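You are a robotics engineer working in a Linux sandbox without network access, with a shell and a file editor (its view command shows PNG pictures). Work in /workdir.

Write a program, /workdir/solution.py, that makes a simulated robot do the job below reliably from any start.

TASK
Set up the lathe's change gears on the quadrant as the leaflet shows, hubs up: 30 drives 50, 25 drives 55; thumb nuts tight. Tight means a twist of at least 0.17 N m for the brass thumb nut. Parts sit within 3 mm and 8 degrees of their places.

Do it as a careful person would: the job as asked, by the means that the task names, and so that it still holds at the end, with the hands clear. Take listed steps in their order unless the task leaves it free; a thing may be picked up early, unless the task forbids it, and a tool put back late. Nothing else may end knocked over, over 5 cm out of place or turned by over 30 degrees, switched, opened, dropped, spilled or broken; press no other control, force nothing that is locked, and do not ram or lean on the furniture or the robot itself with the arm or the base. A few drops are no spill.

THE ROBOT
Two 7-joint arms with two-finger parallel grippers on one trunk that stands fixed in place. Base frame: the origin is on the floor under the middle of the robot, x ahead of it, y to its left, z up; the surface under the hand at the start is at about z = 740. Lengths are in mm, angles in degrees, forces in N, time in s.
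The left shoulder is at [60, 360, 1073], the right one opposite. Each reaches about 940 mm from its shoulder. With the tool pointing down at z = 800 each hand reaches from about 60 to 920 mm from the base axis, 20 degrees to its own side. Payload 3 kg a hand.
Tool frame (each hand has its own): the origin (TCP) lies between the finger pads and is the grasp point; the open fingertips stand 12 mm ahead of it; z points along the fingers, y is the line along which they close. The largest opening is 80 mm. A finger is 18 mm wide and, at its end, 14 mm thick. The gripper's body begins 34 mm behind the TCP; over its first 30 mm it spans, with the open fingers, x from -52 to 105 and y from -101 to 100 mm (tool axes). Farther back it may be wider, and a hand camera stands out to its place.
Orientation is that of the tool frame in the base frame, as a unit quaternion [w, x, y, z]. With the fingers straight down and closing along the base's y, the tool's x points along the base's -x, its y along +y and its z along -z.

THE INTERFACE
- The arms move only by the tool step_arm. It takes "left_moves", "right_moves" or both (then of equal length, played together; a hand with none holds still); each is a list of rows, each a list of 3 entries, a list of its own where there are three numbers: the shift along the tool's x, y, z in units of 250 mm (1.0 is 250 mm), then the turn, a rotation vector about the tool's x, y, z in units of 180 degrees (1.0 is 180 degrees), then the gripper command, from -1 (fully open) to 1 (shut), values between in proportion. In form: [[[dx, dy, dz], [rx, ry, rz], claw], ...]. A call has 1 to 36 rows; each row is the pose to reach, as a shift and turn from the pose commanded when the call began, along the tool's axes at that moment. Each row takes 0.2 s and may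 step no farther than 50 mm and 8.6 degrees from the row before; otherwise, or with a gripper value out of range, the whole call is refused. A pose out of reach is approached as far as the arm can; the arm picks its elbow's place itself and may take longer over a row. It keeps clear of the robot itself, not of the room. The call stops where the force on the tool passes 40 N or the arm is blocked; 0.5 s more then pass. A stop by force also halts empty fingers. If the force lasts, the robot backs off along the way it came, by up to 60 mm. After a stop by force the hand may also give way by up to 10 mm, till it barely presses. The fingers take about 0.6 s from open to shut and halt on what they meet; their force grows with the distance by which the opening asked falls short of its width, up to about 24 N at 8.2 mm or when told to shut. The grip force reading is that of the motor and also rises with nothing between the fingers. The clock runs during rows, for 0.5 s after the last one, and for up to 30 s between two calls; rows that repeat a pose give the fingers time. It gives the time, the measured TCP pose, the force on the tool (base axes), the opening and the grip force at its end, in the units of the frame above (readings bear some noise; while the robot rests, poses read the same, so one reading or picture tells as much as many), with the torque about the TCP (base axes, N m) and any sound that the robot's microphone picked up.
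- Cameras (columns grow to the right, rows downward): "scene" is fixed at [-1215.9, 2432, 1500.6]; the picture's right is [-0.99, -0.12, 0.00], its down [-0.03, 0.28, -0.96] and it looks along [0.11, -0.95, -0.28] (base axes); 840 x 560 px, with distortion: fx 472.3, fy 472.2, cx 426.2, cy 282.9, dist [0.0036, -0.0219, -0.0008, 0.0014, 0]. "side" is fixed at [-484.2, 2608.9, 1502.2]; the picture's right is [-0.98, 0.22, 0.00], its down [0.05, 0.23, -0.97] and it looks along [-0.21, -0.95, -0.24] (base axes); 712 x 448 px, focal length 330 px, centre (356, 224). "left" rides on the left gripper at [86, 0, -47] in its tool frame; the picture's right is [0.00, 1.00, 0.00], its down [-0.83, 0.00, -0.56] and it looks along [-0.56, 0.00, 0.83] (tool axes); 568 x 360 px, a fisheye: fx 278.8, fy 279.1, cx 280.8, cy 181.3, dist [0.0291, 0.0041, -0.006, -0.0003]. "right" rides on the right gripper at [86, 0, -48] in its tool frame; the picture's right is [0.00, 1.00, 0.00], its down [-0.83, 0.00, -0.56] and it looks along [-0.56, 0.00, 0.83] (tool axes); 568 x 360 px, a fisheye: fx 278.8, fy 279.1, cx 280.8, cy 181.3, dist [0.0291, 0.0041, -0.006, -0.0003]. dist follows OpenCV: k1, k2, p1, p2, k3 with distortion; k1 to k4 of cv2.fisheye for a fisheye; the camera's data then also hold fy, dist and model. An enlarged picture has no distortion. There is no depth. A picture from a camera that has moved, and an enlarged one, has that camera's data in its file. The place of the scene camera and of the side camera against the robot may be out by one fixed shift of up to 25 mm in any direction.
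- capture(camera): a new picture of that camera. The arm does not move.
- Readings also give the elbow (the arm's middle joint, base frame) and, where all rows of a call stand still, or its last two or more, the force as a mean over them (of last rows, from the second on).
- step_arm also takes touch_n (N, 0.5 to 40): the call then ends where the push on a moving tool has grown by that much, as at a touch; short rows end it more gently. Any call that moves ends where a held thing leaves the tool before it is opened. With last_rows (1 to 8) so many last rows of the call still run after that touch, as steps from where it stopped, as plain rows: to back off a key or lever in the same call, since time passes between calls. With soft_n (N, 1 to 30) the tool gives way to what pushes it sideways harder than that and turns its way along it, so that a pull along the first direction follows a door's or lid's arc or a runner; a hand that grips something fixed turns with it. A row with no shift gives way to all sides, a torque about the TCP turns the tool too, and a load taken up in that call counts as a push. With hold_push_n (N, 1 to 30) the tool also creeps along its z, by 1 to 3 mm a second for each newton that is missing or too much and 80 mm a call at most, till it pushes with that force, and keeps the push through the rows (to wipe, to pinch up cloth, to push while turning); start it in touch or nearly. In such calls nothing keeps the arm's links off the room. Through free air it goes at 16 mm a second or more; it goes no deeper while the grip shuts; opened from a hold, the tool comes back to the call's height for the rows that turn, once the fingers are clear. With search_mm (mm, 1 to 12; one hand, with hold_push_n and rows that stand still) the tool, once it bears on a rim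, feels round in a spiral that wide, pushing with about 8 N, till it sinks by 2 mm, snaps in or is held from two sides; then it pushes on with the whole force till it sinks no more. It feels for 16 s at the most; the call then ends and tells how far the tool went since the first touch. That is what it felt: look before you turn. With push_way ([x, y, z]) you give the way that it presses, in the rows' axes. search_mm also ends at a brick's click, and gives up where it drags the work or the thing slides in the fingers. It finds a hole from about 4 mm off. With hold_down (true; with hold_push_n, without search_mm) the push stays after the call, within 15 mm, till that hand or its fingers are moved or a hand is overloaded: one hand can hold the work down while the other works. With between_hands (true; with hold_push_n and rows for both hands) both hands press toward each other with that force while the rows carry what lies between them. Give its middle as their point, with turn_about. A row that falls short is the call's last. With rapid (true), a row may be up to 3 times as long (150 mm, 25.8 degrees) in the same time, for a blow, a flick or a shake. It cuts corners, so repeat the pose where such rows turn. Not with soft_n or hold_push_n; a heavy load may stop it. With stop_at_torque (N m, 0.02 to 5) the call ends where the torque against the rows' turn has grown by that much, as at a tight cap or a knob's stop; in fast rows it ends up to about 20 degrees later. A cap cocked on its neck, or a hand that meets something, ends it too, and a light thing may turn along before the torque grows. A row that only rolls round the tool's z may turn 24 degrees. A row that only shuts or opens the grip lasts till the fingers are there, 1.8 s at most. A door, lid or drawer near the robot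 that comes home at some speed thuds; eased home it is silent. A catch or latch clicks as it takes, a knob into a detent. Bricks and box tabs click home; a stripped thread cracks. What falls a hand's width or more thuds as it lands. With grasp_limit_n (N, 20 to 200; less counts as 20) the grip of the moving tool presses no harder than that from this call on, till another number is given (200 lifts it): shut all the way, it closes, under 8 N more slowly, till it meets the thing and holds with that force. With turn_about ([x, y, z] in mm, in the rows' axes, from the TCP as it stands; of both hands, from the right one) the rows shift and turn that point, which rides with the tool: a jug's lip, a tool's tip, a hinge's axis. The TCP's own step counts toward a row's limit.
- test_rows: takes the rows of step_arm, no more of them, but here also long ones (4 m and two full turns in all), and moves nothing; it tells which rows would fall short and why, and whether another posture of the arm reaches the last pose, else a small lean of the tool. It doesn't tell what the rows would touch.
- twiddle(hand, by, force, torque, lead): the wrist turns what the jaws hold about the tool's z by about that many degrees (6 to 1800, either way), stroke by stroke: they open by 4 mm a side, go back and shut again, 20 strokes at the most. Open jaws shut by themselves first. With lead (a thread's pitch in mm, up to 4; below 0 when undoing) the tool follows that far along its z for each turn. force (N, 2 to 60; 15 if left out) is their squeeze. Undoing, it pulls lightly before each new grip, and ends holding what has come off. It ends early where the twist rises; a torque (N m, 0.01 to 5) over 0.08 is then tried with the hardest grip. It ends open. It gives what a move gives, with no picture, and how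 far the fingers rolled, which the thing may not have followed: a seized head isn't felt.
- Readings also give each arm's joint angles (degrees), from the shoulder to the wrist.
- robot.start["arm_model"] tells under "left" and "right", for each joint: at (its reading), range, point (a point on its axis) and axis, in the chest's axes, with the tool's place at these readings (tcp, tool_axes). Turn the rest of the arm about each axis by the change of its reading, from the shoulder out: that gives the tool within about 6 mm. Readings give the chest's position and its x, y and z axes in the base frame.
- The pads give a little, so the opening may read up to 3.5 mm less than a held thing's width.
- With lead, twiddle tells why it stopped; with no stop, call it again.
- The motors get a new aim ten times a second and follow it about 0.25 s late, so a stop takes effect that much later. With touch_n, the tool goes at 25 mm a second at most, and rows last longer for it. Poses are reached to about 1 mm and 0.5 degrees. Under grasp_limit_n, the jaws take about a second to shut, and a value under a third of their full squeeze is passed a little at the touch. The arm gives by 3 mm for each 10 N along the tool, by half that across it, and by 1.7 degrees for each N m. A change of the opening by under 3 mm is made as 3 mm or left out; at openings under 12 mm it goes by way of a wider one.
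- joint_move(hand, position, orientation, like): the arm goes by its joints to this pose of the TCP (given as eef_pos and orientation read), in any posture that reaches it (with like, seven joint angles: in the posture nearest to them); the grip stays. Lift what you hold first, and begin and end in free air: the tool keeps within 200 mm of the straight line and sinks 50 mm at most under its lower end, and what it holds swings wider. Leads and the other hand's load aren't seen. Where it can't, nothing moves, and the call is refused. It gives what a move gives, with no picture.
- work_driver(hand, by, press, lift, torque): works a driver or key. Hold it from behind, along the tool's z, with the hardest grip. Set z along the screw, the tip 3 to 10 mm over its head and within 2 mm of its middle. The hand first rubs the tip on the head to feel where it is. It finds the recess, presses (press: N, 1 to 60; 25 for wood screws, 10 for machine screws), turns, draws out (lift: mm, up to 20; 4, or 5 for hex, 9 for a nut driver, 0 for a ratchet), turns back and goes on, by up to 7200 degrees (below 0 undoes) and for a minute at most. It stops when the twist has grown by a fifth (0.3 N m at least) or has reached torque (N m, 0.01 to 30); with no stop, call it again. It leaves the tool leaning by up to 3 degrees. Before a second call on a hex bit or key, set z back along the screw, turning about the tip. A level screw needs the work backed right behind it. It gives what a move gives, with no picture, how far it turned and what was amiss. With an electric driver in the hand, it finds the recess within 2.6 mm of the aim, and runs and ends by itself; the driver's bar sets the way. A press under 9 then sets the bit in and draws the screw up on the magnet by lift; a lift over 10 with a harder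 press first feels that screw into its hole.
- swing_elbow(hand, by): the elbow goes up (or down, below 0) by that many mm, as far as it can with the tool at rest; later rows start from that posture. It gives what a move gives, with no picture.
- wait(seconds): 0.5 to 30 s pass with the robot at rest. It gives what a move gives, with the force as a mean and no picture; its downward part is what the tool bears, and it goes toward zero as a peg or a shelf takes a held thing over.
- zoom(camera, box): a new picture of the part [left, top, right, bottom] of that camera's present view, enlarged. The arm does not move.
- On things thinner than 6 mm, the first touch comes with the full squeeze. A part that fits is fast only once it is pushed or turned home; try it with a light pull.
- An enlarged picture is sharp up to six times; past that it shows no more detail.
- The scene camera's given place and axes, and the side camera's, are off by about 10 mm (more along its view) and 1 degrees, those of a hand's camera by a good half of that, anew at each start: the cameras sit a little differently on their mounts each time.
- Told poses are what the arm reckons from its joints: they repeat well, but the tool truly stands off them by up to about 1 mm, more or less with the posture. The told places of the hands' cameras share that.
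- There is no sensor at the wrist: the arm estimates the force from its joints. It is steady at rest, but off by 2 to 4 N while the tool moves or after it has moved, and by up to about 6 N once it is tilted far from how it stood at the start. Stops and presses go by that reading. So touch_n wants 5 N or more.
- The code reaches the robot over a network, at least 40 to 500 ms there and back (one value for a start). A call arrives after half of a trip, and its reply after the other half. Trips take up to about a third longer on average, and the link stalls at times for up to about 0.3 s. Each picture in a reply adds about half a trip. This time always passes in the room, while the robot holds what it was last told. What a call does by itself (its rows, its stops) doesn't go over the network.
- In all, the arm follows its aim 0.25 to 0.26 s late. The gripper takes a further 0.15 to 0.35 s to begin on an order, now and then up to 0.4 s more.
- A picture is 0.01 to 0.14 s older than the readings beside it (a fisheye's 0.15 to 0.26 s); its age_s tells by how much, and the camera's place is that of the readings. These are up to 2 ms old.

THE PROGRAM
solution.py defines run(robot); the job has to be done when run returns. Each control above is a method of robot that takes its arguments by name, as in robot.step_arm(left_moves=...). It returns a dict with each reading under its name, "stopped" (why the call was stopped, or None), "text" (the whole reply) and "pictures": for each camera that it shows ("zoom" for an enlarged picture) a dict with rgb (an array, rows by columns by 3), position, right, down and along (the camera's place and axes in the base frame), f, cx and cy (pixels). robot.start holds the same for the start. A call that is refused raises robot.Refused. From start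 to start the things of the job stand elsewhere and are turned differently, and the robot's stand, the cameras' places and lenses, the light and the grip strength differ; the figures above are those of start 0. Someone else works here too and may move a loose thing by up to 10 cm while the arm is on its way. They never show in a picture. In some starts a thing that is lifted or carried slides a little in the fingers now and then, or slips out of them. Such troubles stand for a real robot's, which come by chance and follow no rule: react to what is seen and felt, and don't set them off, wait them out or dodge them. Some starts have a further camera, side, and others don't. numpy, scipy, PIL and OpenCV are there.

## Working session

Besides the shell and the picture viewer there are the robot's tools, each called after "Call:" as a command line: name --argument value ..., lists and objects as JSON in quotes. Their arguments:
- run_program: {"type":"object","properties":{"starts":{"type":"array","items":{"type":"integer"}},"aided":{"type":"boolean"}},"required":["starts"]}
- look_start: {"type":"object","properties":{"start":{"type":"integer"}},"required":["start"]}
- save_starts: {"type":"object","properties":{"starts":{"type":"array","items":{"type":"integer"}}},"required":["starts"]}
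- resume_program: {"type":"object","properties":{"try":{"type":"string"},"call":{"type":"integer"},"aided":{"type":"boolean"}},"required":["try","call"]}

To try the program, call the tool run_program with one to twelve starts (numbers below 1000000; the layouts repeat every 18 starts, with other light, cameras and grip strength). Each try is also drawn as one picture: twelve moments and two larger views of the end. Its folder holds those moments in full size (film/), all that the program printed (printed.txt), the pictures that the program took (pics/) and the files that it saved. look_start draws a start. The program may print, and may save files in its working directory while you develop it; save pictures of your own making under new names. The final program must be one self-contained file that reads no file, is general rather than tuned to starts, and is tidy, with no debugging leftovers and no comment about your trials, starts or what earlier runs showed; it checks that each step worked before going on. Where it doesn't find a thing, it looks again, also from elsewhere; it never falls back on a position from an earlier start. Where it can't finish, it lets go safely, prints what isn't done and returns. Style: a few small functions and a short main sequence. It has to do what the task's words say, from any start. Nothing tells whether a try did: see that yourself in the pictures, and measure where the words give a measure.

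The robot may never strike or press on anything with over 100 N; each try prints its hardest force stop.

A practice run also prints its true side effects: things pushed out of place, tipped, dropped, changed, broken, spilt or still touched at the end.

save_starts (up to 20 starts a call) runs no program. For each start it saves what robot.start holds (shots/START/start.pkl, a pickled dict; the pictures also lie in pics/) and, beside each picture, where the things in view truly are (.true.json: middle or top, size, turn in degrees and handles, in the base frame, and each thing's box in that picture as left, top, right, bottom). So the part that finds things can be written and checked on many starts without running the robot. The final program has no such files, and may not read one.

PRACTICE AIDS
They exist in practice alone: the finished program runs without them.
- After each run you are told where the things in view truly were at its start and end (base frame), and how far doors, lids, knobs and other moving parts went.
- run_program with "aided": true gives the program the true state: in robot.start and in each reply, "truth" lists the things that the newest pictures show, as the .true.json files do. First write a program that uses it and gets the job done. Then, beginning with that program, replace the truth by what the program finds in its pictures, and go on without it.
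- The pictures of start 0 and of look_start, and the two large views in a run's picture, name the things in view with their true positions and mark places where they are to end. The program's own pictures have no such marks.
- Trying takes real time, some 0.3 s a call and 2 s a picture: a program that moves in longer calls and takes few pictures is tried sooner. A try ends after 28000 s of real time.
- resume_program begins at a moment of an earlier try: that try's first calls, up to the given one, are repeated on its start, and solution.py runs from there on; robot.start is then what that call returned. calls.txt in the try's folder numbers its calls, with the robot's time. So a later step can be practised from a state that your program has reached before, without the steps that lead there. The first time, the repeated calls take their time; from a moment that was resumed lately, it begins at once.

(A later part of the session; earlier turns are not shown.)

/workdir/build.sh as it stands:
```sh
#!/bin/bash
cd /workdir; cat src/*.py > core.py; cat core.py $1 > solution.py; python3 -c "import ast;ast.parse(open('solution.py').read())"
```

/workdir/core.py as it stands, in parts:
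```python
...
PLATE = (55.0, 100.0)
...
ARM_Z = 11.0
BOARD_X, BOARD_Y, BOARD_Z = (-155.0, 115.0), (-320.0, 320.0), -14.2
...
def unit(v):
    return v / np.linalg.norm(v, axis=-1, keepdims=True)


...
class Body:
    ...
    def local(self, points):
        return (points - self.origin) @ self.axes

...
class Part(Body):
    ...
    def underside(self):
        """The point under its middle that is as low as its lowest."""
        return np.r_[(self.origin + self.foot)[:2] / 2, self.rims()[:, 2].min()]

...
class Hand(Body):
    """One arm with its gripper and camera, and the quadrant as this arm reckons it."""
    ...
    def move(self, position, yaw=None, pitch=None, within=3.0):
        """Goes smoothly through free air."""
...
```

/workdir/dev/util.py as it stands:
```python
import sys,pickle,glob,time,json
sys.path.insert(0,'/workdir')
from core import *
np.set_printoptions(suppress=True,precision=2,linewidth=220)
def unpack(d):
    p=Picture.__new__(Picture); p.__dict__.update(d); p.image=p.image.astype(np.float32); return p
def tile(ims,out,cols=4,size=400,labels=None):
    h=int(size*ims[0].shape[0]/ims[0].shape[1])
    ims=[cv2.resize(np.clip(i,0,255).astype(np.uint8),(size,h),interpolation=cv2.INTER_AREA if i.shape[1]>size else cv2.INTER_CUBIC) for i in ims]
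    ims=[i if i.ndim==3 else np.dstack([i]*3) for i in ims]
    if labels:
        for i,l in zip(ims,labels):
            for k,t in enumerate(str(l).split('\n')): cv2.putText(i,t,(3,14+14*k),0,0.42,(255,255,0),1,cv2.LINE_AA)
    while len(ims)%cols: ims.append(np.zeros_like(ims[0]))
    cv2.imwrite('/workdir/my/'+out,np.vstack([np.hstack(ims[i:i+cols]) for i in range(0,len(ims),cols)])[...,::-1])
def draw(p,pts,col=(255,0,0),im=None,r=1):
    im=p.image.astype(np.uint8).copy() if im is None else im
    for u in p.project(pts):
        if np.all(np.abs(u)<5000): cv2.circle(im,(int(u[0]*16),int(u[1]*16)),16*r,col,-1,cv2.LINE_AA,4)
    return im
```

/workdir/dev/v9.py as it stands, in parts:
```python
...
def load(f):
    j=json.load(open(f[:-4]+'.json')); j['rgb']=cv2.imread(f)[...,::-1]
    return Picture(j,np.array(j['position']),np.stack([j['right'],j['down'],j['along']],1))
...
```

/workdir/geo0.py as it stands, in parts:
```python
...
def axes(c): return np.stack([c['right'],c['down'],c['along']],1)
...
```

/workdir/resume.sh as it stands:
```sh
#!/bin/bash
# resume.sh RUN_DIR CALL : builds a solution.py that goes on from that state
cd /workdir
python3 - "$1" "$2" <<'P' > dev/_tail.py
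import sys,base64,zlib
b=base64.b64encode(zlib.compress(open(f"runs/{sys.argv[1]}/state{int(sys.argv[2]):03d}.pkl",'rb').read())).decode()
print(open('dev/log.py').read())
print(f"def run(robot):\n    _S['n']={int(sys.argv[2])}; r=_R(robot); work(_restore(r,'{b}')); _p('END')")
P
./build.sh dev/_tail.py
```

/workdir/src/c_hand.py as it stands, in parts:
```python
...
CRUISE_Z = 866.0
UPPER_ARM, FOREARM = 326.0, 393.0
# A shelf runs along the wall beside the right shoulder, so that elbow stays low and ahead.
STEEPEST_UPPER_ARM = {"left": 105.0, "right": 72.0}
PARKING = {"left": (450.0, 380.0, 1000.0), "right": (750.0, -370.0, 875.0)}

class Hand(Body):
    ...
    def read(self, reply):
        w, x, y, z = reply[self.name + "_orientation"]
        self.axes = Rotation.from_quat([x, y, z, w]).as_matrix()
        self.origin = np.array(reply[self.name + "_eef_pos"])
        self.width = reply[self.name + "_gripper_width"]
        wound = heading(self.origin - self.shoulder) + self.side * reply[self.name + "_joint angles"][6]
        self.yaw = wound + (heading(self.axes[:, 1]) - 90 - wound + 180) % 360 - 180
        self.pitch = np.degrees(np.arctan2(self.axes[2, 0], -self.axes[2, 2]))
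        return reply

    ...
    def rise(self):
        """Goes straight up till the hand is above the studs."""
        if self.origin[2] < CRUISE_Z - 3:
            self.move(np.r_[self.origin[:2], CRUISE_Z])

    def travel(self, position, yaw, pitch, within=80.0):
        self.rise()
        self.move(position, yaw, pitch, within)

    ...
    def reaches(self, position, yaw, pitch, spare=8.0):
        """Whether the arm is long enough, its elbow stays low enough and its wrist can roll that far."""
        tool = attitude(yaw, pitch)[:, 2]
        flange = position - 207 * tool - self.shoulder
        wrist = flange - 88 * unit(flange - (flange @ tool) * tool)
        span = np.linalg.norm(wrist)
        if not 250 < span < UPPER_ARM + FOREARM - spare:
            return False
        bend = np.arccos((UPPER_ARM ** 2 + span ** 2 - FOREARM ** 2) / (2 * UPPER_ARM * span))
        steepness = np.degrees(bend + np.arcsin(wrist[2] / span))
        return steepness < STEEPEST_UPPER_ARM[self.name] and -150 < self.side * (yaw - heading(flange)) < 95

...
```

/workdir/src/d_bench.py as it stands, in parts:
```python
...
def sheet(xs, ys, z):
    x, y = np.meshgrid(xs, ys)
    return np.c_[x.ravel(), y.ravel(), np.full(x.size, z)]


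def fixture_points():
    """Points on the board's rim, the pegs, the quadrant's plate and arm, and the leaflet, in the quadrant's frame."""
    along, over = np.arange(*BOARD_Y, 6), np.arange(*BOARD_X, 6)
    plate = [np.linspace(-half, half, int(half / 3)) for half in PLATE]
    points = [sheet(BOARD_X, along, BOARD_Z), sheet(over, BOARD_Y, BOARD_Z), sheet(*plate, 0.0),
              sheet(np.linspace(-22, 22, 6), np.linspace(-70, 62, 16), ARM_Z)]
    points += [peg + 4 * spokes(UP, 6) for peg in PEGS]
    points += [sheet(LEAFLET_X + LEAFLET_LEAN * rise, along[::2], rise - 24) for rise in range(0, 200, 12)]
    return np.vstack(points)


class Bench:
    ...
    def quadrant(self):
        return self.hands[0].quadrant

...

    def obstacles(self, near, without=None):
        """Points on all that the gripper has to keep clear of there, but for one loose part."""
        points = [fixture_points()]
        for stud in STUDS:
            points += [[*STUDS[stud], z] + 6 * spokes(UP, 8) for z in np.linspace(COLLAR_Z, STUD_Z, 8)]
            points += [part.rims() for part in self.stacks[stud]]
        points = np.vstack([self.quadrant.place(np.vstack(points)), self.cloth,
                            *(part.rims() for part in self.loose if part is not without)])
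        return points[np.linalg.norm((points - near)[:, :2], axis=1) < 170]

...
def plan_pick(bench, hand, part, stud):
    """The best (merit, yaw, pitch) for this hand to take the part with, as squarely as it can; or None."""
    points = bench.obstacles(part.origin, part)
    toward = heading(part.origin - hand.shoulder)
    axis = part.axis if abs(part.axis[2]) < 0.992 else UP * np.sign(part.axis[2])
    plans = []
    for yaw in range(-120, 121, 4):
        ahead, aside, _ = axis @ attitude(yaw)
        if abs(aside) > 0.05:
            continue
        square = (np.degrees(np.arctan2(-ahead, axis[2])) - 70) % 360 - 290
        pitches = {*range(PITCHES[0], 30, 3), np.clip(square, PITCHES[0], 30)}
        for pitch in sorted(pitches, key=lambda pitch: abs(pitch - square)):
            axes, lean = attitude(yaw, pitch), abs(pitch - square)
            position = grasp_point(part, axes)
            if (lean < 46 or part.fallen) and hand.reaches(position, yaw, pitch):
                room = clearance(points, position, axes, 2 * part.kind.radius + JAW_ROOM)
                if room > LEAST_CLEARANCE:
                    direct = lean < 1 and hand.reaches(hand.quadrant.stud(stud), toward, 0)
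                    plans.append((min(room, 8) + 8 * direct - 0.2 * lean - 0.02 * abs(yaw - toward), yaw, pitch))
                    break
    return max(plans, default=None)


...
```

```bash
cd /workdir; cat > dev/shelf.py <<'P'
import json,cv2,numpy as np,sys
sys.path.insert(0,'dev')
from scipy.spatial.transform import Rotation as R
from scipy.optimize import least_squares
def cam(s,c):
    j=json.load(open(f'shots/{s}/pics/000_{c}.json')); t=json.load(open(f'shots/{s}/pics/000_{c}.true.json'))['things']
    im=cv2.imread(f'shots/{s}/pics/000_{c}.png')
    A=np.stack([j['right'],j['down'],j['along']],1); o=np.array(j['position'])
    K=np.array([[j['f'],0,j['cx']],[0,j.get('fy',j['f']),j['cy']],[0,0,1]]); D=np.array(j.get('dist',[0]*5),float)
    def proj(P,v=np.zeros(3)):
        L=(np.atleast_2d(P)-o)@A@R.from_rotvec(v).as_matrix()
        return cv2.projectPoints(L,np.zeros(3),np.zeros(3),K,D)[0][:,0]
    t=[x for x in t if max(x['size'])<80 and 'box' in x]
    if len(t)<3: return None
    P=np.array([x['centre'] for x in t]); U=np.array([[(x['box'][0]+x['box'][2])/2,(x['box'][1]+x['box'][3])/2] for x in t])
    v=least_squares(lambda v:np.r_[(proj(P,v)-U).ravel(),v*30],np.zeros(3),loss='soft_l1').x
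    q=[x for x in json.load(open(f'shots/{s}/pics/000_scene.true.json'))['things'] if 'quadrant' in x['name']][0]['centre']
    off=np.array([q[0]-690,q[1]-55,0])
    return im,(lambda P:proj(P+off,v)),o
cs=[(s,c,cam(s,c)) for s in range(18) for c in('scene','side')]
cs=[x for x in cs if x[2]]
ys=np.arange(-800,-300,10); zs=np.arange(1300,1600,5); xs=np.arange(-1500,-300,30)
S=np.zeros((len(ys),len(zs)))
for s,c,(im,proj,o) in cs:
    f=im.astype(np.float32); w=np.clip(np.log((f[...,2]+10)/(f[...,0]+10))-np.median(np.log((f[...,2]+10)/(f[...,0]+10))),0,0.6)
    G=np.stack(np.meshgrid(xs,ys,zs,indexing='ij'),-1).reshape(-1,3).astype(float)
    u=proj(G).astype(np.float32).reshape(len(xs),-1,2)
    S+=cv2.remap(w,u[...,0],u[...,1],1).mean(0).reshape(S.shape)
i,j=np.unravel_index(S.argmax(),S.shape); print(ys[i],zs[j],S.max())
print(np.round(S[i-8:i+9:2,j-6:j+7],1))
from util import tile
ims=[];lab=[]
for s,c,(im,proj,o) in cs:
    if (s,c) in[(13,'scene'),(4,'side'),(9,'side'),(6,'scene'),(15,'side'),(10,'side'),(17,'side'),(12,'scene')]:
        u0=proj(np.array([300.,ys[i],zs[j]]))[0]; k=6
        M=np.array([[k,0,350-k*u0[0]],[0,k,150-k*u0[1]]]); a=cv2.warpAffine(im,M,(700,400),flags=cv2.INTER_CUBIC)
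        for x in range(0,801,100):
            u=(proj(np.array([x,ys[i],zs[j]],float))[0]-u0)*k+[350,150]; cv2.circle(a,tuple(int(t) for t in u),3,(0,0,255),-1)
        ims.append(a[...,::-1]); lab.append(f'{s} {c}')
tile(ims,'a.png',2,700,lab)
P
python3 dev/shelf.py
```

```text
Traceback (most recent call last):
  File "/workdir/dev/shelf.py", line 20, in <module>
    cs=[(s,c,cam(s,c)) for s in range(18) for c in('scene','side')]
             ~~~^^^^^
  File "/workdir/dev/shelf.py", line 13, in cam
    t=[x for x in t if max(x['size'])<80 and 'box' in x]
                           ~^^^^^^^^
KeyError: 'size'
```

View /workdir/my/a.png

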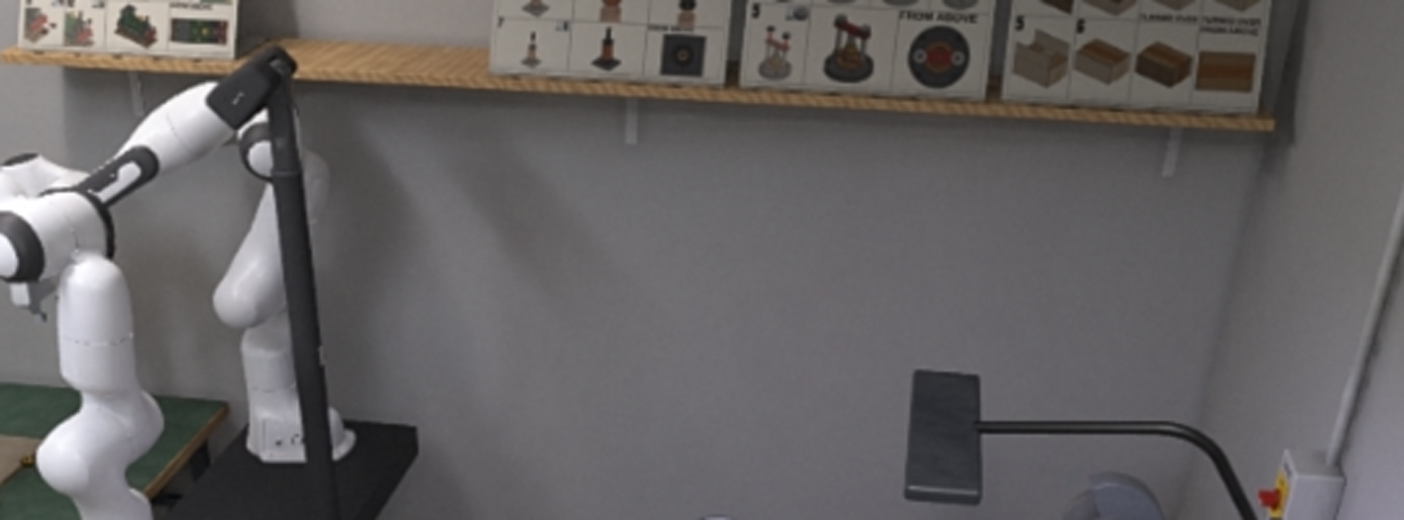

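```bash
cd /workdir; sed -i "s/max(x\['size'\])<80/max(x.get('size',[999]))<80/" dev/shelf.py; python3 dev/shelf.py
```

```text
-330 1495 7.915194071829319
[[3.6 5.  6.  6.7 6.9 6.3 5.5 4.6 3.8 3.1 2.4 2.  1.9]
 [2.4 3.9 5.5 6.6 7.3 7.2 6.3 5.2 4.1 3.2 2.5 2.1 1.9]
 [1.5 2.7 4.5 6.1 7.2 7.6 7.3 6.  4.6 3.5 2.6 2.1 1.9]
 [1.2 1.8 3.2 5.1 6.7 7.7 7.8 7.  5.4 3.9 2.9 2.2 2. ]
 [1.  1.3 2.1 3.9 5.8 7.3 7.9 7.6 6.5 4.7 3.3 2.4 2. ]
 [0.8 1.1 1.7 2.7 4.6 6.3 7.6 7.8 7.2 5.8 4.  2.8 2.2]]
```

View /workdir/my/a.png

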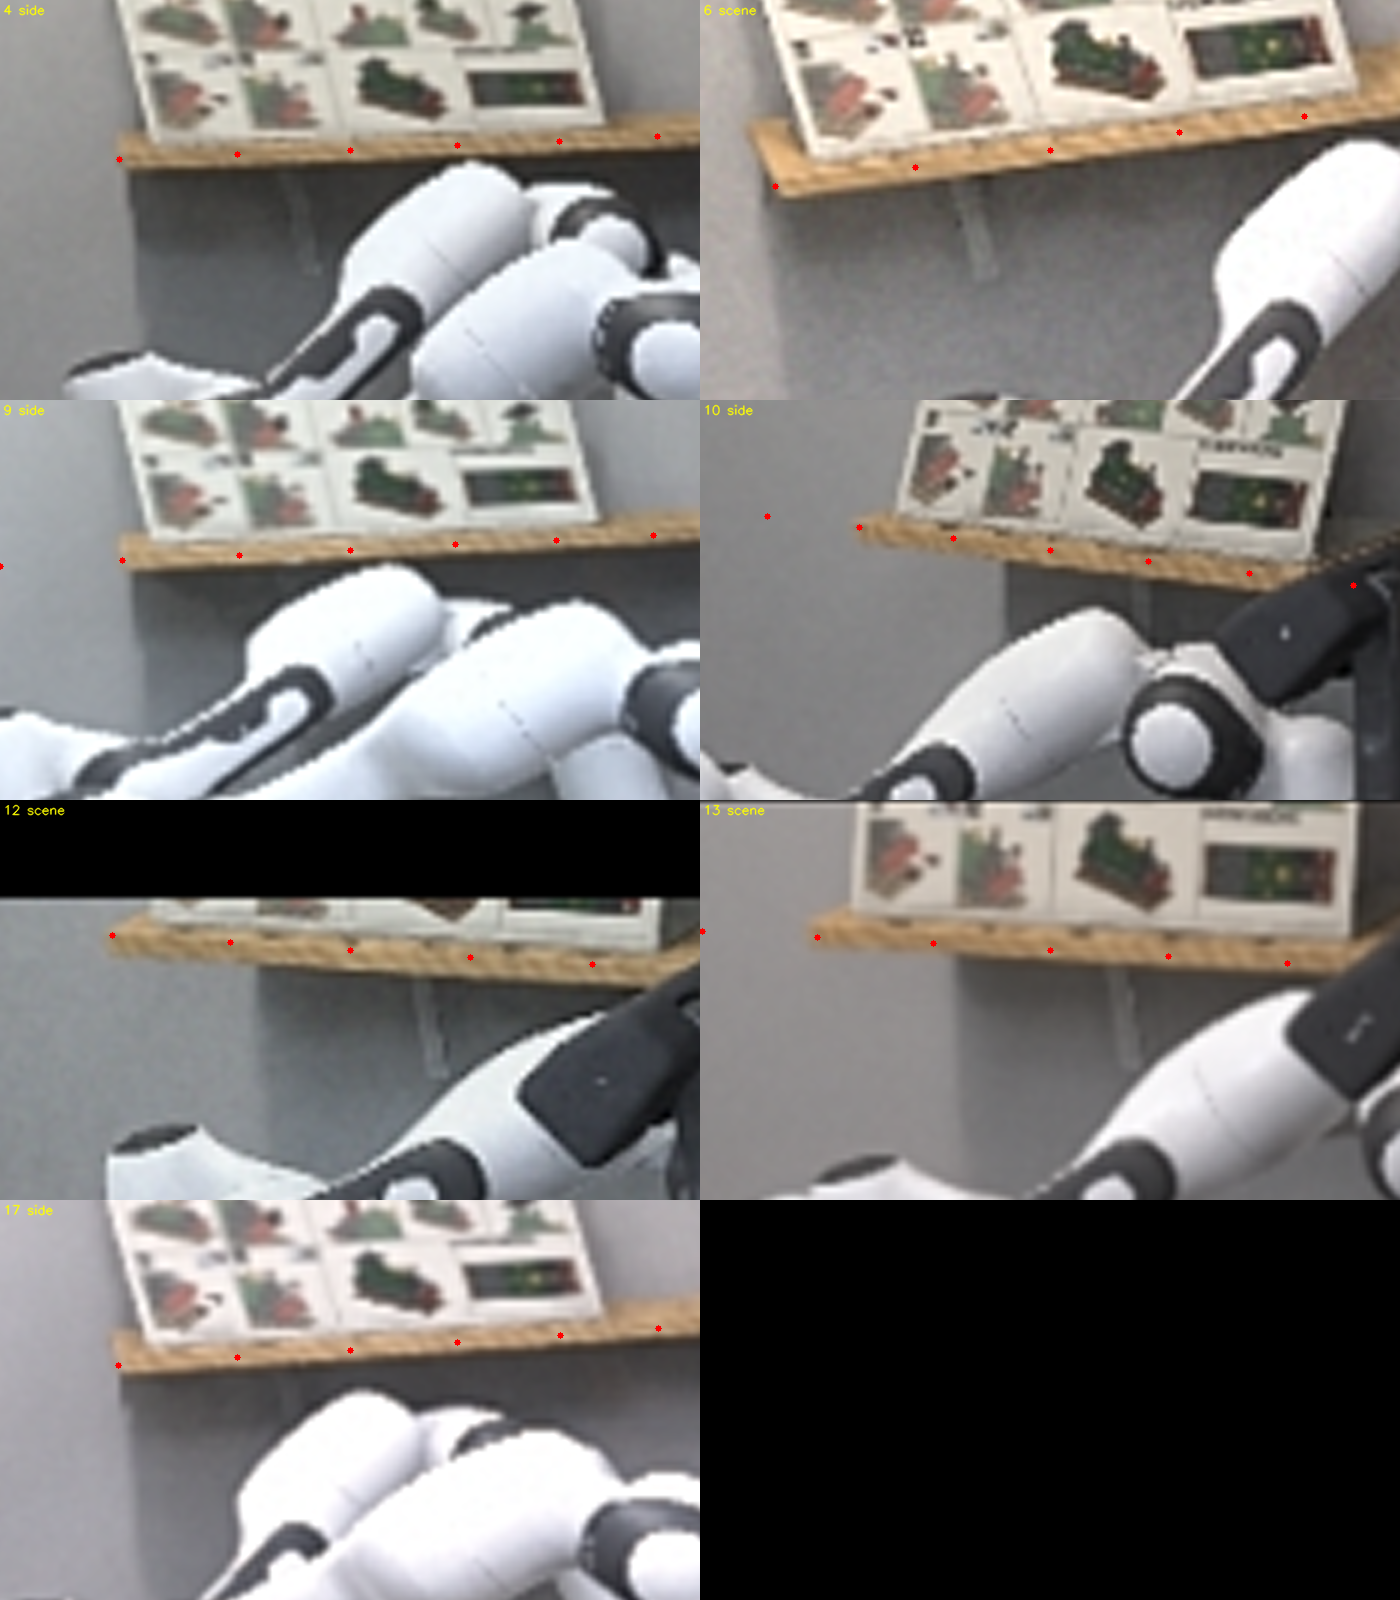

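```bash
cd /workdir
cat > dev/t_elbow.py <<'E'

def run(robot):
    h=Hand(robot,'right'); last={}
    rd=h.read
    def read(r): last['r']=r; return rd(r)
    h.read=read
    def show(t):
        r=last['r']; print(t,r['time_s'],r['right_eef_pos'],round(h.yaw),round(h.pitch),'elbow',r['right_elbow'],r['right_joint angles'],r['stopped'],[l for l in r['text'].split('\n') if 'leant' in l or 'elbow' in l and 'right_elbow' not in l and 'left_elbow' not in l])
    def go(p,y=0,t=0):
        try: h.move(np.array(p,float),y,t,10)
        except Setback as e: print(e)
        show('go')
    def swing(b):
        try: h.read(robot.swing_elbow(hand='right',by=b)); show(f'swing {b}')
        except robot.Refused as e: print('refused',e)
    go((680,-200,900)); go((750,-340,875)); go((690,55,866)); go((750,-340,875)); swing(100)
    go((690,55,866)); swing(100); go((750,-340,875)); go((690,55,866),-40); go((750,-340,875))
    go((482,-153,866),0,-24); go((511,-153,800),0,-24); go((511,-153,866),0,-24); go((430,75,866)); swing(100); go((675,15,918),-40); swing(100);  go((750,-340,875)); swing(100)
    go((560,-280,866),-60); swing(20); go((560,-280,866),60); swing(20); go((760,-250,866),0,25); swing(50)
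E
./build.sh dev/t_elbow.py
```

```text
(no output)
```

Call:
run_program --starts '[13]'

```text
start 13: the program ran to its end; ended at 63 s after 25 calls; force stops 0; side effects: none; picture: runs/035_start13/film.png
truly, at the start (base frame, mm): twenty five tooth gear middle [713.0, -89.0, 757.0], turned -18.0 degrees; thirty tooth gear middle [774.0, 201.0, 757.0], turned -138.0 degrees; fifty tooth gear middle [586.0, 360.0, 757.0], turned 128.0 degrees; fifty five tooth gear middle [740.0, -195.0, 757.0], turned -90.0 degrees; bronze spacer middle [498.0, 183.0, 748.0], turned -25.0 degrees; bronze spacer middle [752.0, 345.0, 757.0], turned 82.0 degrees; black stud washer middle [585.0, 260.0, 759.0], turned -90.0 degrees; black stud washer middle [585.0, 200.0, 759.0], turned -90.0 degrees; black stud washer middle [585.0, 140.0, 759.0], turned -90.0 degrees; brass thumb nut middle [527.0, -154.0, 751.0], turned 105.0 degrees; brass thumb nut middle [501.0, 87.0, 746.0], turned -99.0 degrees; brass thumb nut middle [507.0, 20.0, 746.0], turned -86.0 degrees; gear quadrant middle [690.0, 55.0, 790.0], turned -90.0 degrees; gear kit board middle [670.0, 55.0, 751.0], turned -90.0 degrees; forty tooth gear middle [645.0, -195.0, 757.0], turned -90.0 degrees; yellow duster middle [678.0, 525.0, 766.0], its own corners [[653.0, 480.0, 741.0], [568.0, 539.0, 744.0], [713.0, 518.0, 810.0], [729.0, 438.0, 747.0]], 19% lying open
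truly, at the end (base frame, mm): twenty five tooth gear middle [713.0, -89.0, 757.0], turned -18.0 degrees; thirty tooth gear middle [774.0, 201.0, 757.0], turned -138.0 degrees; fifty tooth gear middle [586.0, 360.0, 757.0], turned 128.0 degrees; fifty five tooth gear middle [740.0, -195.0, 757.0], turned -90.0 degrees; bronze spacer middle [498.0, 183.0, 748.0], turned -25.0 degrees; bronze spacer middle [752.0, 345.0, 757.0], turned 82.0 degrees; black stud washer middle [585.0, 260.0, 759.0], turned -90.0 degrees; black stud washer middle [585.0, 200.0, 759.0], turned -90.0 degrees; black stud washer middle [585.0, 140.0, 759.0], turned -90.0 degrees; brass thumb nut middle [527.0, -154.0, 751.0], turned 105.0 degrees; brass thumb nut middle [501.0, 87.0, 746.0], turned -99.0 degrees; brass thumb nut middle [507.0, 20.0, 746.0], turned -86.0 degrees; forty tooth gear middle [645.0, -195.0, 757.0], turned -90.0 degrees; gear quadrant middle [690.0, 55.0, 790.0], turned -90.0 degrees; gear kit board middle [670.0, 55.0, 751.0], turned -90.0 degrees; gear leaflet middle [920.0, 55.0, 873.0], turned -90.0 degrees
ne []
swing 100 13.8 [749.6, -340.0, 874.0] 0 0 elbow [318.9, -373.9, 1271.0] [-6.0, 38.2, 9.0, 93.5, -7.3, 48.9, 6.0] None []
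go 17.5 [689.4, 54.6, 866.3] 0 0 elbow [320.9, -217.0, 1207.0] [25.7, 51.3, 11.2, 71.5, -10.3, 58.0, 38.3] None []
swing 100 18.4 [689.5, 54.5, 866.4] 0 0 elbow [320.9, -217.0, 1207.0] [25.7, 51.3, 11.2, 71.5, -10.3, 58.0, 38.3] None []
go 22.1 [750.5, -339.9, 874.4] 0 0 elbow [320.0, -369.0, 1271.0] [-4.3, 38.1, 7.0, 93.2, -5.6, 49.0, 5.0] None []
go 25.9 [688.3, 55.2, 865.3] -40 0 elbow [312.9, -203.0, 1207.0] [30.6, 51.1, 4.2, 71.1, -4.0, 58.4, 75.2] None []
go 29.6 [751.7, -340.6, 874.0] 0 0 elbow [320.1, -373.1, 1270.0] [-5.5, 38.4, 8.4, 93.0, -6.5, 49.0, 5.5] None []
go 32.8 [480.7, -154.4, 865.8] 0 -24 elbow [172.9, -296.9, 1373.0] [45.8, 9.4, -26.8, 147.8, -71.8, 3.8, 90.8] None []
go 34.3 [510.9, -153.0, 800.4] 0 -24 elbow [241.0, -266.0, 1327.9] [34.0, 24.5, -16.6, 134.1, -97.5, 1.5, 117.6] None []
go 35.9 [510.6, -152.6, 865.5] 0 -24 elbow [193.0, -301.0, 1365.0] [31.1, 12.0, -13.0, 143.4, -70.2, 5.3, 87.6] None []
go 38.6 [430.6, 75.3, 866.4] 0 0 elbow [213.9, -238.8, 1334.0] [30.3, 22.8, 19.1, 122.5, -12.0, 36.6, 57.9] None []
swing 100 39.5 [430.8, 75.1, 866.5] 0 0 elbow [213.9, -238.8, 1334.0] [30.3, 22.7, 19.1, 122.5, -12.0, 36.6, 57.9] None []
go 42.3 [675.4, 14.5, 918.6] -40 0 elbow [293.9, -234.9, 1263.0] [25.8, 39.8, 7.1, 83.1, -5.4, 57.5, 74.2] None []
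swing 100 43.1 [675.3, 14.6, 918.7] -40 0 elbow [294.1, -234.9, 1264.0] [25.8, 39.8, 7.1, 83.2, -5.4, 57.5, 74.2] None []
go 46.7 [750.3, -339.8, 874.1] 0 0 elbow [320.1, -373.0, 1269.9] [-5.4, 38.3, 8.4, 93.0, -6.5, 49.3, 5.6] None []
swing 100 47.5 [750.3, -339.7, 874.3] 0 0 elbow [320.1, -373.0, 1269.9] [-5.4, 38.3, 8.3, 93.1, -6.5, 49.3, 5.6] None []
go 50.9 [559.5, -280.8, 864.7] -60 0 elbow [211.1, -335.8, 1362.0] [9.4, 13.2, -0.3, 136.5, -0.7, 30.1, 69.3] None []
swing 20 51.7 [559.5, -280.9, 864.6] -60 0 elbow [211.1, -335.8, 1362.0] [9.3, 13.3, -0.3, 136.5, -0.7, 30.1, 69.3] None []
go 57.3 [560.0, -280.3, 866.2] 60 0 elbow [213.9, -361.9, 1361.2] [-10.5, 13.9, 18.8, 136.3, -8.0, 30.6, -45.0] None []
swing 20 58.1 [560.0, -280.2, 866.3] 60 0 elbow [213.9, -361.9, 1361.2] [-10.5, 13.9, 18.8, 136.3, -8.0, 30.6, -45.0] None []
go 61.7 [759.2, -248.7, 865.3] 0 25 elbow [382.0, -319.0, 1113.0] [5.5, 68.4, 6.7, 37.3, -2.5, 99.6, 9.3] None []
swing 50 62.6 [759.4, -248.9, 865.5] 0 25 elbow [382.0, -319.0, 1113.0] [5.5, 68.4, 6.7, 37.3, -2.5, 99.5, 9.3] None []
```

```bash
cd /workdir; head -8 runs/035_start13/printed.txt | cut -c1-250; head -30 runs/035_start13/calls.txt | cut -c1-200
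```

```text
go 3.0 [679.6, -200.9, 899.4] 0 0 elbow [284.9, -356.1, 1310.1] [-7.6, 29.9, 24.0, 106.3, -16.1, 47.2, 24.5] None []
go 5.1 [749.5, -339.9, 875.1] 0 0 elbow [320.0, -403.0, 1266.2] [-15.8, 39.8, 20.8, 93.0, -17.1, 50.4, 11.5] None []
go 8.9 [692.4, 55.4, 866.6] 0 0 elbow [335.1, -233.8, 1196.9] [18.8, 53.9, 22.0, 69.5, -20.4, 60.3, 42.8] None []
go 12.7 [749.5, -339.9, 874.0] 0 0 elbow [319.9, -403.9, 1265.9] [-16.1, 40.0, 21.0, 93.1, -17.4, 50.1, 11.8] None []
swing 100 13.8 [749.6, -340.0, 874.0] 0 0 elbow [318.9, -373.9, 1271.0] [-6.0, 38.2, 9.0, 93.5, -7.3, 48.9, 6.0] None []
go 17.5 [689.4, 54.6, 866.3] 0 0 elbow [320.9, -217.0, 1207.0] [25.7, 51.3, 11.2, 71.5, -10.3, 58.0, 38.3] None []
swing 100 18.4 [689.5, 54.5, 866.4] 0 0 elbow [320.9, -217.0, 1207.0] [25.7, 51.3, 11.2, 71.5, -10.3, 58.0, 38.3] None []
go 22.1 [750.5, -339.9, 874.4] 0 0 elbow [320.0, -369.0, 1271.0] [-4.3, 38.1, 7.0, 93.2, -5.6, 49.0, 5.0] None []
1 3.0 s step_arm
2 5.1 s step_arm
3 8.9 s step_arm
4 12.7 s step_arm
5 13.8 s swing_elbow
6 17.5 s step_arm
7 18.4 s swing_elbow
8 22.1 s step_arm
9 25.9 s step_arm
10 29.6 s step_arm
11 32.8 s step_arm
12 34.3 s step_arm
13 35.9 s step_arm
14 38.6 s step_arm
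15 39.5 s swing_elbow
16 42.3 s step_arm
17 43.1 s swing_elbow
18 46.7 s step_arm
19 47.5 s swing_elbow
20 50.9 s step_arm
21 51.7 s swing_elbow
22 57.3 s step_arm
23 58.1 s swing_elbow
24 61.7 s step_arm
25 62.6 s swing_elbow
```

```bash
cd /workdir; python3 - <<'P'
import re
def sub(f,a,b):
    s=open(f).read(); assert s.count(a)==1,(f,a); open(f,'w').write(s.replace(a,b))
c='src/c_hand.py'
sub(c,'''# A shelf runs along the wall beside the right shoulder, so that elbow stays low and ahead.
STEEPEST_UPPER_ARM = {"left": 105.0, "right": 72.0}
PARKING = {"left": (450.0, 380.0, 1000.0), "right": (750.0, -370.0, 875.0)}''',
'''# A wall with a shelf stands close beside the right shoulder, so that elbow stays low, ahead and inward.
STEEPEST_UPPER_ARM = {"left": 105.0, "right": 72.0}
HIGHEST_ELBOW = 1380.0
PARKING = {"left": (450.0, 380.0, 1000.0), "right": (750.0, -345.0, 875.0)}''')
sub(c,'''        self.width = reply[self.name + "_gripper_width"]
''','''        self.elbow = np.array(reply[self.name + "_elbow"])
        self.width = reply[self.name + "_gripper_width"]
''')
sub(c,'''    def travel(self, position, yaw, pitch, within=80.0):
        self.rise()
''','''    def tuck_elbow(self):
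        """Swings the elbow back up over the arm, if it has drifted outward."""
        ahead = unit((self.origin - 207 * self.axes[:, 2] - self.shoulder) * [1, 1, 0])
        if self.side * np.cross(ahead, self.elbow - self.shoulder)[2] > 25 and self.elbow[2] < HIGHEST_ELBOW - 5:
            with suppress(self.robot.Refused):
                self.read(self.robot.swing_elbow(hand=self.name, by=min(60, HIGHEST_ELBOW - self.elbow[2])))

    def travel(self, position, yaw, pitch, within=80.0):
        self.rise()
        self.tuck_elbow()
''')
s=open(c).read().replace('207 * ','FLANGE * ').replace('UPPER_ARM, FOREARM = 326.0, 393.0','UPPER_ARM, FOREARM, WRIST, FLANGE = 326.0, 393.0, 88.0, 207.0').replace('flange - 88 * unit','flange - WRIST * unit'); open(c,'w').write(s)
d='src/d_bench.py'
sub(d,'''    """Points on the board's rim, the pegs, the quadrant's plate and arm, and the leaflet, in the quadrant's frame."""
    along, over = np.arange(*BOARD_Y, 6), np.arange(*BOARD_X, 6)
    plate = [np.linspace(-half, half, int(half / 3)) for half in PLATE]
    points = [sheet(BOARD_X, along, BOARD_Z), sheet(over, BOARD_Y, BOARD_Z), sheet(*plate, 0.0),
              sheet(np.linspace(-22, 22, 6), np.linspace(-70, 62, 16), ARM_Z)]
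''','''    """Points on the board, the pegs, the quadrant's plate and arm, and the leaflet, in the quadrant's frame."""
    along = np.linspace(*BOARD_Y, 90)
    plate = [np.linspace(-half, half, int(half / 3)) for half in PLATE]
    points = [sheet(np.linspace(*BOARD_X, 38), along, BOARD_Z), sheet(*plate, 0.0),
              sheet(np.linspace(-22, 22, 6), np.linspace(-70, 62, 16), ARM_Z)]
''')
sub(d,'''    def obstacles(self, near, without=None):
        """Points on all that the gripper has to keep clear of there, but for one loose part."""
        points = [fixture_points()]
''','''    def obstacles(self, ground, without=None):
        """Points on all that stands out over the ground round that place, but for one loose part."""
        fixtures = fixture_points()
        points = [fixtures[fixtures[:, 2] > self.quadrant.local(ground)[2] + 4]]
''')
sub(d,'''(points - near)[:, :2]''','''(points - ground)[:, :2]''')
sub(d,'''bench.obstacles(part.origin, part)''','''bench.obstacles(part.underside(), part)''')
P
python3 - <<'P'
import json
for s in range(18):
    t=json.load(open(f'/workdir/shots/{s}/pics/000_scene.true.json'))['things']
    q=[x for x in t if 'quadrant' in x['name']][0]['centre']
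    p=[x['centre'] for x in t if any(k in x['name'] for k in('tooth','spacer','nut','washer'))]
    print(s,q,len(p),'y',min(a[1] for a in p),max(a[1] for a in p),'x',min(a[0] for a in p),max(a[0] for a in p))
P
grep -n "met something\|STEP\|Stopped" runs/033_start16/printed.txt | tail -20 | cut -c1-160; ls runs/033_start16/state*
```

```text
0 [740.0, 55.0, 790.0] 13 y -213.0 348.0 x 549.0 828.0
1 [690.0, 55.0, 790.0] 13 y -246.0 337.0 x 499.0 778.0
2 [740.0, 55.0, 790.0] 13 y -195.0 363.0 x 506.0 790.0
3 [690.0, 55.0, 790.0] 13 y -195.0 345.0 x 470.0 776.0
4 [690.0, -45.0, 790.0] 13 y -318.0 239.0 x 426.0 785.0
5 [740.0, 55.0, 790.0] 13 y -235.0 355.0 x 545.0 825.0
6 [690.0, 55.0, 790.0] 13 y -222.0 347.0 x 502.0 757.0
7 [690.0, 55.0, 790.0] 13 y -195.0 364.0 x 541.0 781.0
8 [690.0, 55.0, 790.0] 13 y -253.0 359.0 x 506.0 781.0
9 [690.0, 55.0, 790.0] 13 y -195.0 364.0 x 496.0 781.0
10 [740.0, 55.0, 790.0] 13 y -207.0 341.0 x 556.0 835.0
11 [690.0, 55.0, 790.0] 13 y -239.0 364.0 x 499.0 758.0
12 [690.0, -45.0, 790.0] 12 y -320.0 257.0 x 505.0 748.0
13 [690.0, 55.0, 790.0] 13 y -195.0 360.0 x 498.0 774.0
14 [690.0, 55.0, 790.0] 13 y -221.0 357.0 x 526.0 772.0
15 [690.0, 55.0, 790.0] 13 y -217.0 353.0 x 509.0 758.0
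16 [740.0, 5.0, 790.0] 13 y -264.0 294.0 x 542.0 832.0
17 [690.0, 55.0, 790.0] 13 y -195.0 345.0 x 525.0 782.0
59:[109 213s] == STEP spacer spindle
72:[126 241s] == STEP 25 tooth gear middle
85:[143 270s] == STEP 55 tooth gear leadscrew
98:[161 302s] == STEP washer spindle
111:[179 334s] == STEP washer middle
124:[196 360s] == STEP washer leadscrew
137:[213 388s] == STEP thumb nut spindle
156:[244 671s] == STEP thumb nut middle
175:[274 939s] == STEP thumb nut leadscrew
192:Trying again: the fingers met something beside the thumb nut.
206:Trying again: the fingers met something beside the thumb nut.
220:Trying again: the fingers met something beside the thumb nut.
234:Trying again: the fingers met something beside the thumb nut.
248:Trying again: the fingers met something beside the thumb nut.
262:Trying again: the fingers met something beside the thumb nut.
276:Trying again: the fingers met something beside the thumb nut.
290:Trying again: the fingers met something beside the thumb nut.
304:Trying again: the fingers met something beside the thumb nut.
318:Trying again: the fingers met something beside the thumb nut.
332:Stopped: the fingers met something beside the thumb nut. Not done: thumb nut on the leadscrew stud
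runs/033_start16/state057.pkl
runs/033_start16/state075.pkl
runs/033_start16/state092.pkl
runs/033_start16/state109.pkl
runs/033_start16/state126.pkl
runs/033_start16/state143.pkl
runs/033_start16/state161.pkl
runs/033_start16/state179.pkl
runs/033_start16/state196.pkl
runs/033_start16/state213.pkl
runs/033_start16/state244.pkl
runs/033_start16/state274.pkl
```

```bash
cd /workdir; ./resume.sh 033_start16 274
```

```text
(no output)
```

Call:
resume_program --try "033_start16" --call 274

```text
start 16: the program ran to its end; ended at 1261 s after 50 calls; force stops 0; side effects: none; picture: runs/036_start16/film.png
truly, at the start (base frame, mm): twenty five tooth gear middle [824.0, 141.0, 757.0], turned -71.0 degrees; thirty tooth gear middle [756.0, 190.0, 757.0], turned -90.0 degrees; fifty tooth gear middle [825.0, 294.0, 757.0], turned 123.0 degrees; fifty five tooth gear middle [832.0, -264.0, 757.0], turned 17.0 degrees; bronze spacer middle [705.0, 282.0, 757.0], turned 141.0 degrees; bronze spacer middle [559.0, 99.0, 748.0], turned -137.0 degrees; black stud washer middle [635.0, 210.0, 759.0], turned -90.0 degrees; black stud washer middle [635.0, 150.0, 759.0], turned -90.0 degrees; black stud washer middle [635.0, 90.0, 759.0], turned -90.0 degrees; brass thumb nut middle [542.0, -65.0, 746.0], turned -131.0 degrees; brass thumb nut middle [660.0, -152.0, 755.0], turned -136.0 degrees; brass thumb nut middle [557.0, 43.0, 746.0], turned -24.0 degrees; forty tooth gear middle [695.0, -245.0, 757.0], turned -90.0 degrees; gear quadrant middle [740.0, 5.0, 790.0], turned -90.0 degrees; gear kit board middle [720.0, 5.0, 751.0], turned -90.0 degrees
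truly, at the end (base frame, mm): twenty five tooth gear middle [754.0, 5.0, 806.0], turned -103.0 degrees; thirty tooth gear middle [734.0, 51.0, 789.0], turned -83.0 degrees; fifty tooth gear middle [754.0, 5.0, 789.0], turned 79.0 degrees; fifty five tooth gear middle [733.0, -40.0, 806.0], turned 16.0 degrees; bronze spacer middle [732.0, -40.0, 789.0], turned 148.0 degrees; bronze spacer middle [734.0, 51.0, 806.0], turned -125.0 degrees; black stud washer middle [732.0, -40.0, 817.0], turned -81.0 degrees; black stud washer middle [734.0, 51.0, 817.0], turned -76.0 degrees; black stud washer middle [754.0, 5.0, 817.0], turned -71.0 degrees; brass thumb nut middle [733.0, 51.0, 825.0], turned -172.0 degrees; brass thumb nut middle [754.0, 5.0, 825.0], turned -169.0 degrees; brass thumb nut middle [732.0, -40.0, 825.0], turned -8.0 degrees; forty tooth gear middle [695.0, -245.0, 757.0], turned -90.0 degrees; gear quadrant middle [740.0, 5.0, 790.0], turned -91.0 degrees; gear kit board middle [720.0, 5.0, 751.0], turned -90.0 degrees; yellow duster middle [728.0, 475.0, 766.0], its own corners [[703.0, 430.0, 741.0], [618.0, 489.0, 744.0], [763.0, 468.0, 810.0], [779.0, 388.0, 747.0]], 19% lying open
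[274 0s] == STEP thumb nut leadscrew
[277 947s]   fit thumb nut [556.25  42.65 753.18] ax [-0. -0.  1.] ph -0.0 0.9
[280 953s] feel 0.7 [556.24  42.65 755.6 ] off [0.16 0.65 0.1 ] F [-2.1, 1.8, -3.0]
[282 957s]    * step_arm left [556.4, 42.8, 866.1] [-0.4, 1.0, -2.8] 0.0 stopped in row 9 (left hand): the held thing left the tool; the commanded pose is now the  ['heard: thud']
Trying again: the thumb nut is not between the fingers.
[285 959s]   id [547.9  50.8 760. ] thumb nut [549.38  51.71 754.86] ax [0.02 0.1  0.99] ph -0.1
[286 959s]   id [630.4 199.3 760. ] None
[287 959s]   id [627.4 142.3 760. ] None
[288 959s]   id [627.4  83.8 760. ] None
[290 970s]   fit None 0.0
[292 973s]   fit None 0.0
[292 973s] INSPECT leadscrew thumb nut None
[294 978s]   fit thumb nut [549.67  51.71 753.22] ax [-0.  0.  1.] ph -0.0 0.89
[297 984s] feel 1.0 [549.66  51.72 755.64] off [-0.66 -0.62  0.46] F [-1.0, 2.0, -3.5]
[299 988s] picked left yaw -32 pitch 0 w 23.0 thumb nut [-0.24  0.88  2.88] ax [ 0.  0. -1.] ph 148.0
[300 988s]   fit thumb nut [548.72  50.82 862.91] ax [0. 0. 1.] ph 0.0 0.85
[300 988s] hold thumb nut [-0.51 -0.02  3.19] ax [ 0.  0. -1.] ph 148.0 w 23.0
[300 988s] plan_place 0
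[302 992s] sight [-0.06 -0.17 -0.04] -0.39
[303 992s]   fit thumb nut [733.12 -39.32 862.92] ax [-0.  0.  1.] ph 32.0 0.82
[303 992s] hold thumb nut [-0.51 -0.02  3.18] ax [ 0.  0. -1.] ph 148.0 w 23.0
[305 997s] feel 2.7 [731.92 -40.32 840.16] off [-0.02  0.02  2.74] F [-5.3, 1.0, 3.3]
[306 1060s]    * twiddle left [732.6, -40.5, 841.1] [-1.9, 1.8, -2.9] 36.8  [] {'hand': 'left', 'by': 1100, 'torque': 0.1, 'lead': 1.25} 950.0
[307 1129s]    * twiddle left [732.7, -40.8, 838.5] [-2.3, 0.8, -3.3] 35.8  [] {'hand': 'left', 'by': 1100, 'torque': 0.1, 'lead': 1.25} 900.0
[308 1167s]    * twiddle left [732.2, -40.9, 836.6] [-1.2, 1.9, -0.9] 35.9 the twist at the wrist rose to the torque asked for [] {'hand': 'left', 'by': 1100, 'torque': 0.1, 'lead': 1.25} 313.0
[309 1175s]    * twiddle left [732.6, -40.9, 836.8] [-0.9, 2.0, -2.0] 35.9  [] {'hand': 'left', 'by': 60, 'torque': 0.27} 60.0
[319 1237s] wring [732.1 -40.3 833.8]
[320 1251s]    * twiddle left [732.1, -40.1, 833.8] [-2.4, -1.4, -1.6] 36.9 the twist at the wrist rose to the torque asked for [] {'hand': 'left', 'by': 40, 'torque': 0.18} 21.0
[323 1256s]   fit thumb nut [732.65 -40.55 831.91] ax [-0.01 -0.    1.  ] ph 0.0 0.87
[323 1256s] INSPECT leadscrew thumb nut [-0.03 -0.29  1.1 ]
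[324 1261s] END
```

```bash
cd /workdir; ./build.sh dev/log.py; grep -c tuck_elbow solution.py; cat sum.py
```

```text
2
import sys,glob,re
for d in sorted(glob.glob(f'runs/{sys.argv[1]}_start*'),key=lambda s:int(s.split('start')[1])):
    L=open(d+'/printed.txt').read().split('\n'); n=int(d.split('start')[1]); print('##',d,'L%d'%(n%18)); step=''; tw=[]; ins=[]; pk=[]; sg=[]
    for i,l in enumerate(L):
        m=re.match(r'\[(\d+) (\d+)s\] *(.*)',l); b=m.group(3) if m else l
        if m: call=m.group(1)
        if b.startswith('== STEP'): step=b[8:]
        elif not m and l.strip(): print('  !',call,step,'->',l[:200])
        elif 'twiddle' in b:
            t=re.search(r"'torque': ([\d.]+).*?} ?([-\d.]+)",b); ok='torque asked' in b
            tw.append(f"{t.group(1)[1:]}{'+' if ok else '-'}{int(float(t.group(2)))}")
            st=re.search(r'\] [\d.]+ (.*?) \[',b).group(1)
            if st.strip() and not ok or '[]' not in b: print('  *',call,b[:260])
        elif b.startswith('INSPECT') and 'None' not in b:
            ins.append(re.search(r'([-\d.e]+) *\]',b).group(1))
            if 'nut' in b: tw.append('|')
        elif b.startswith('picked'): w=b.split(); pk.append(f"{w[1][0]}{w[3]}"+(f"/{w[5]}" if abs(int(w[5]))>1 else ''))
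        elif b.startswith('sight'):
            v=[float(x) for x in re.findall(r'-?\d+\.\d*',b)]
            if max(map(abs,v[:2]))>0.8: sg.append((call,v))
        elif b.startswith('*') and ('changed by as much' not in b or '[]' not in b): print('  *',call,b[:260])
        elif b.startswith('feel') and float(b.split()[1])>(3.4 if 'nut' in step else 2): print('  f',call,step,b[:120])
        elif b.startswith('wring'): tw.append('W')
        elif b.startswith('END'): print('  END',m.group(1),m.group(2)+'s',b)
    print('  picks',' '.join(pk)); print('  rise',' '.join(ins)); print('  twist',' '.join(tw))
    if sg: print('  sight',sg)
```

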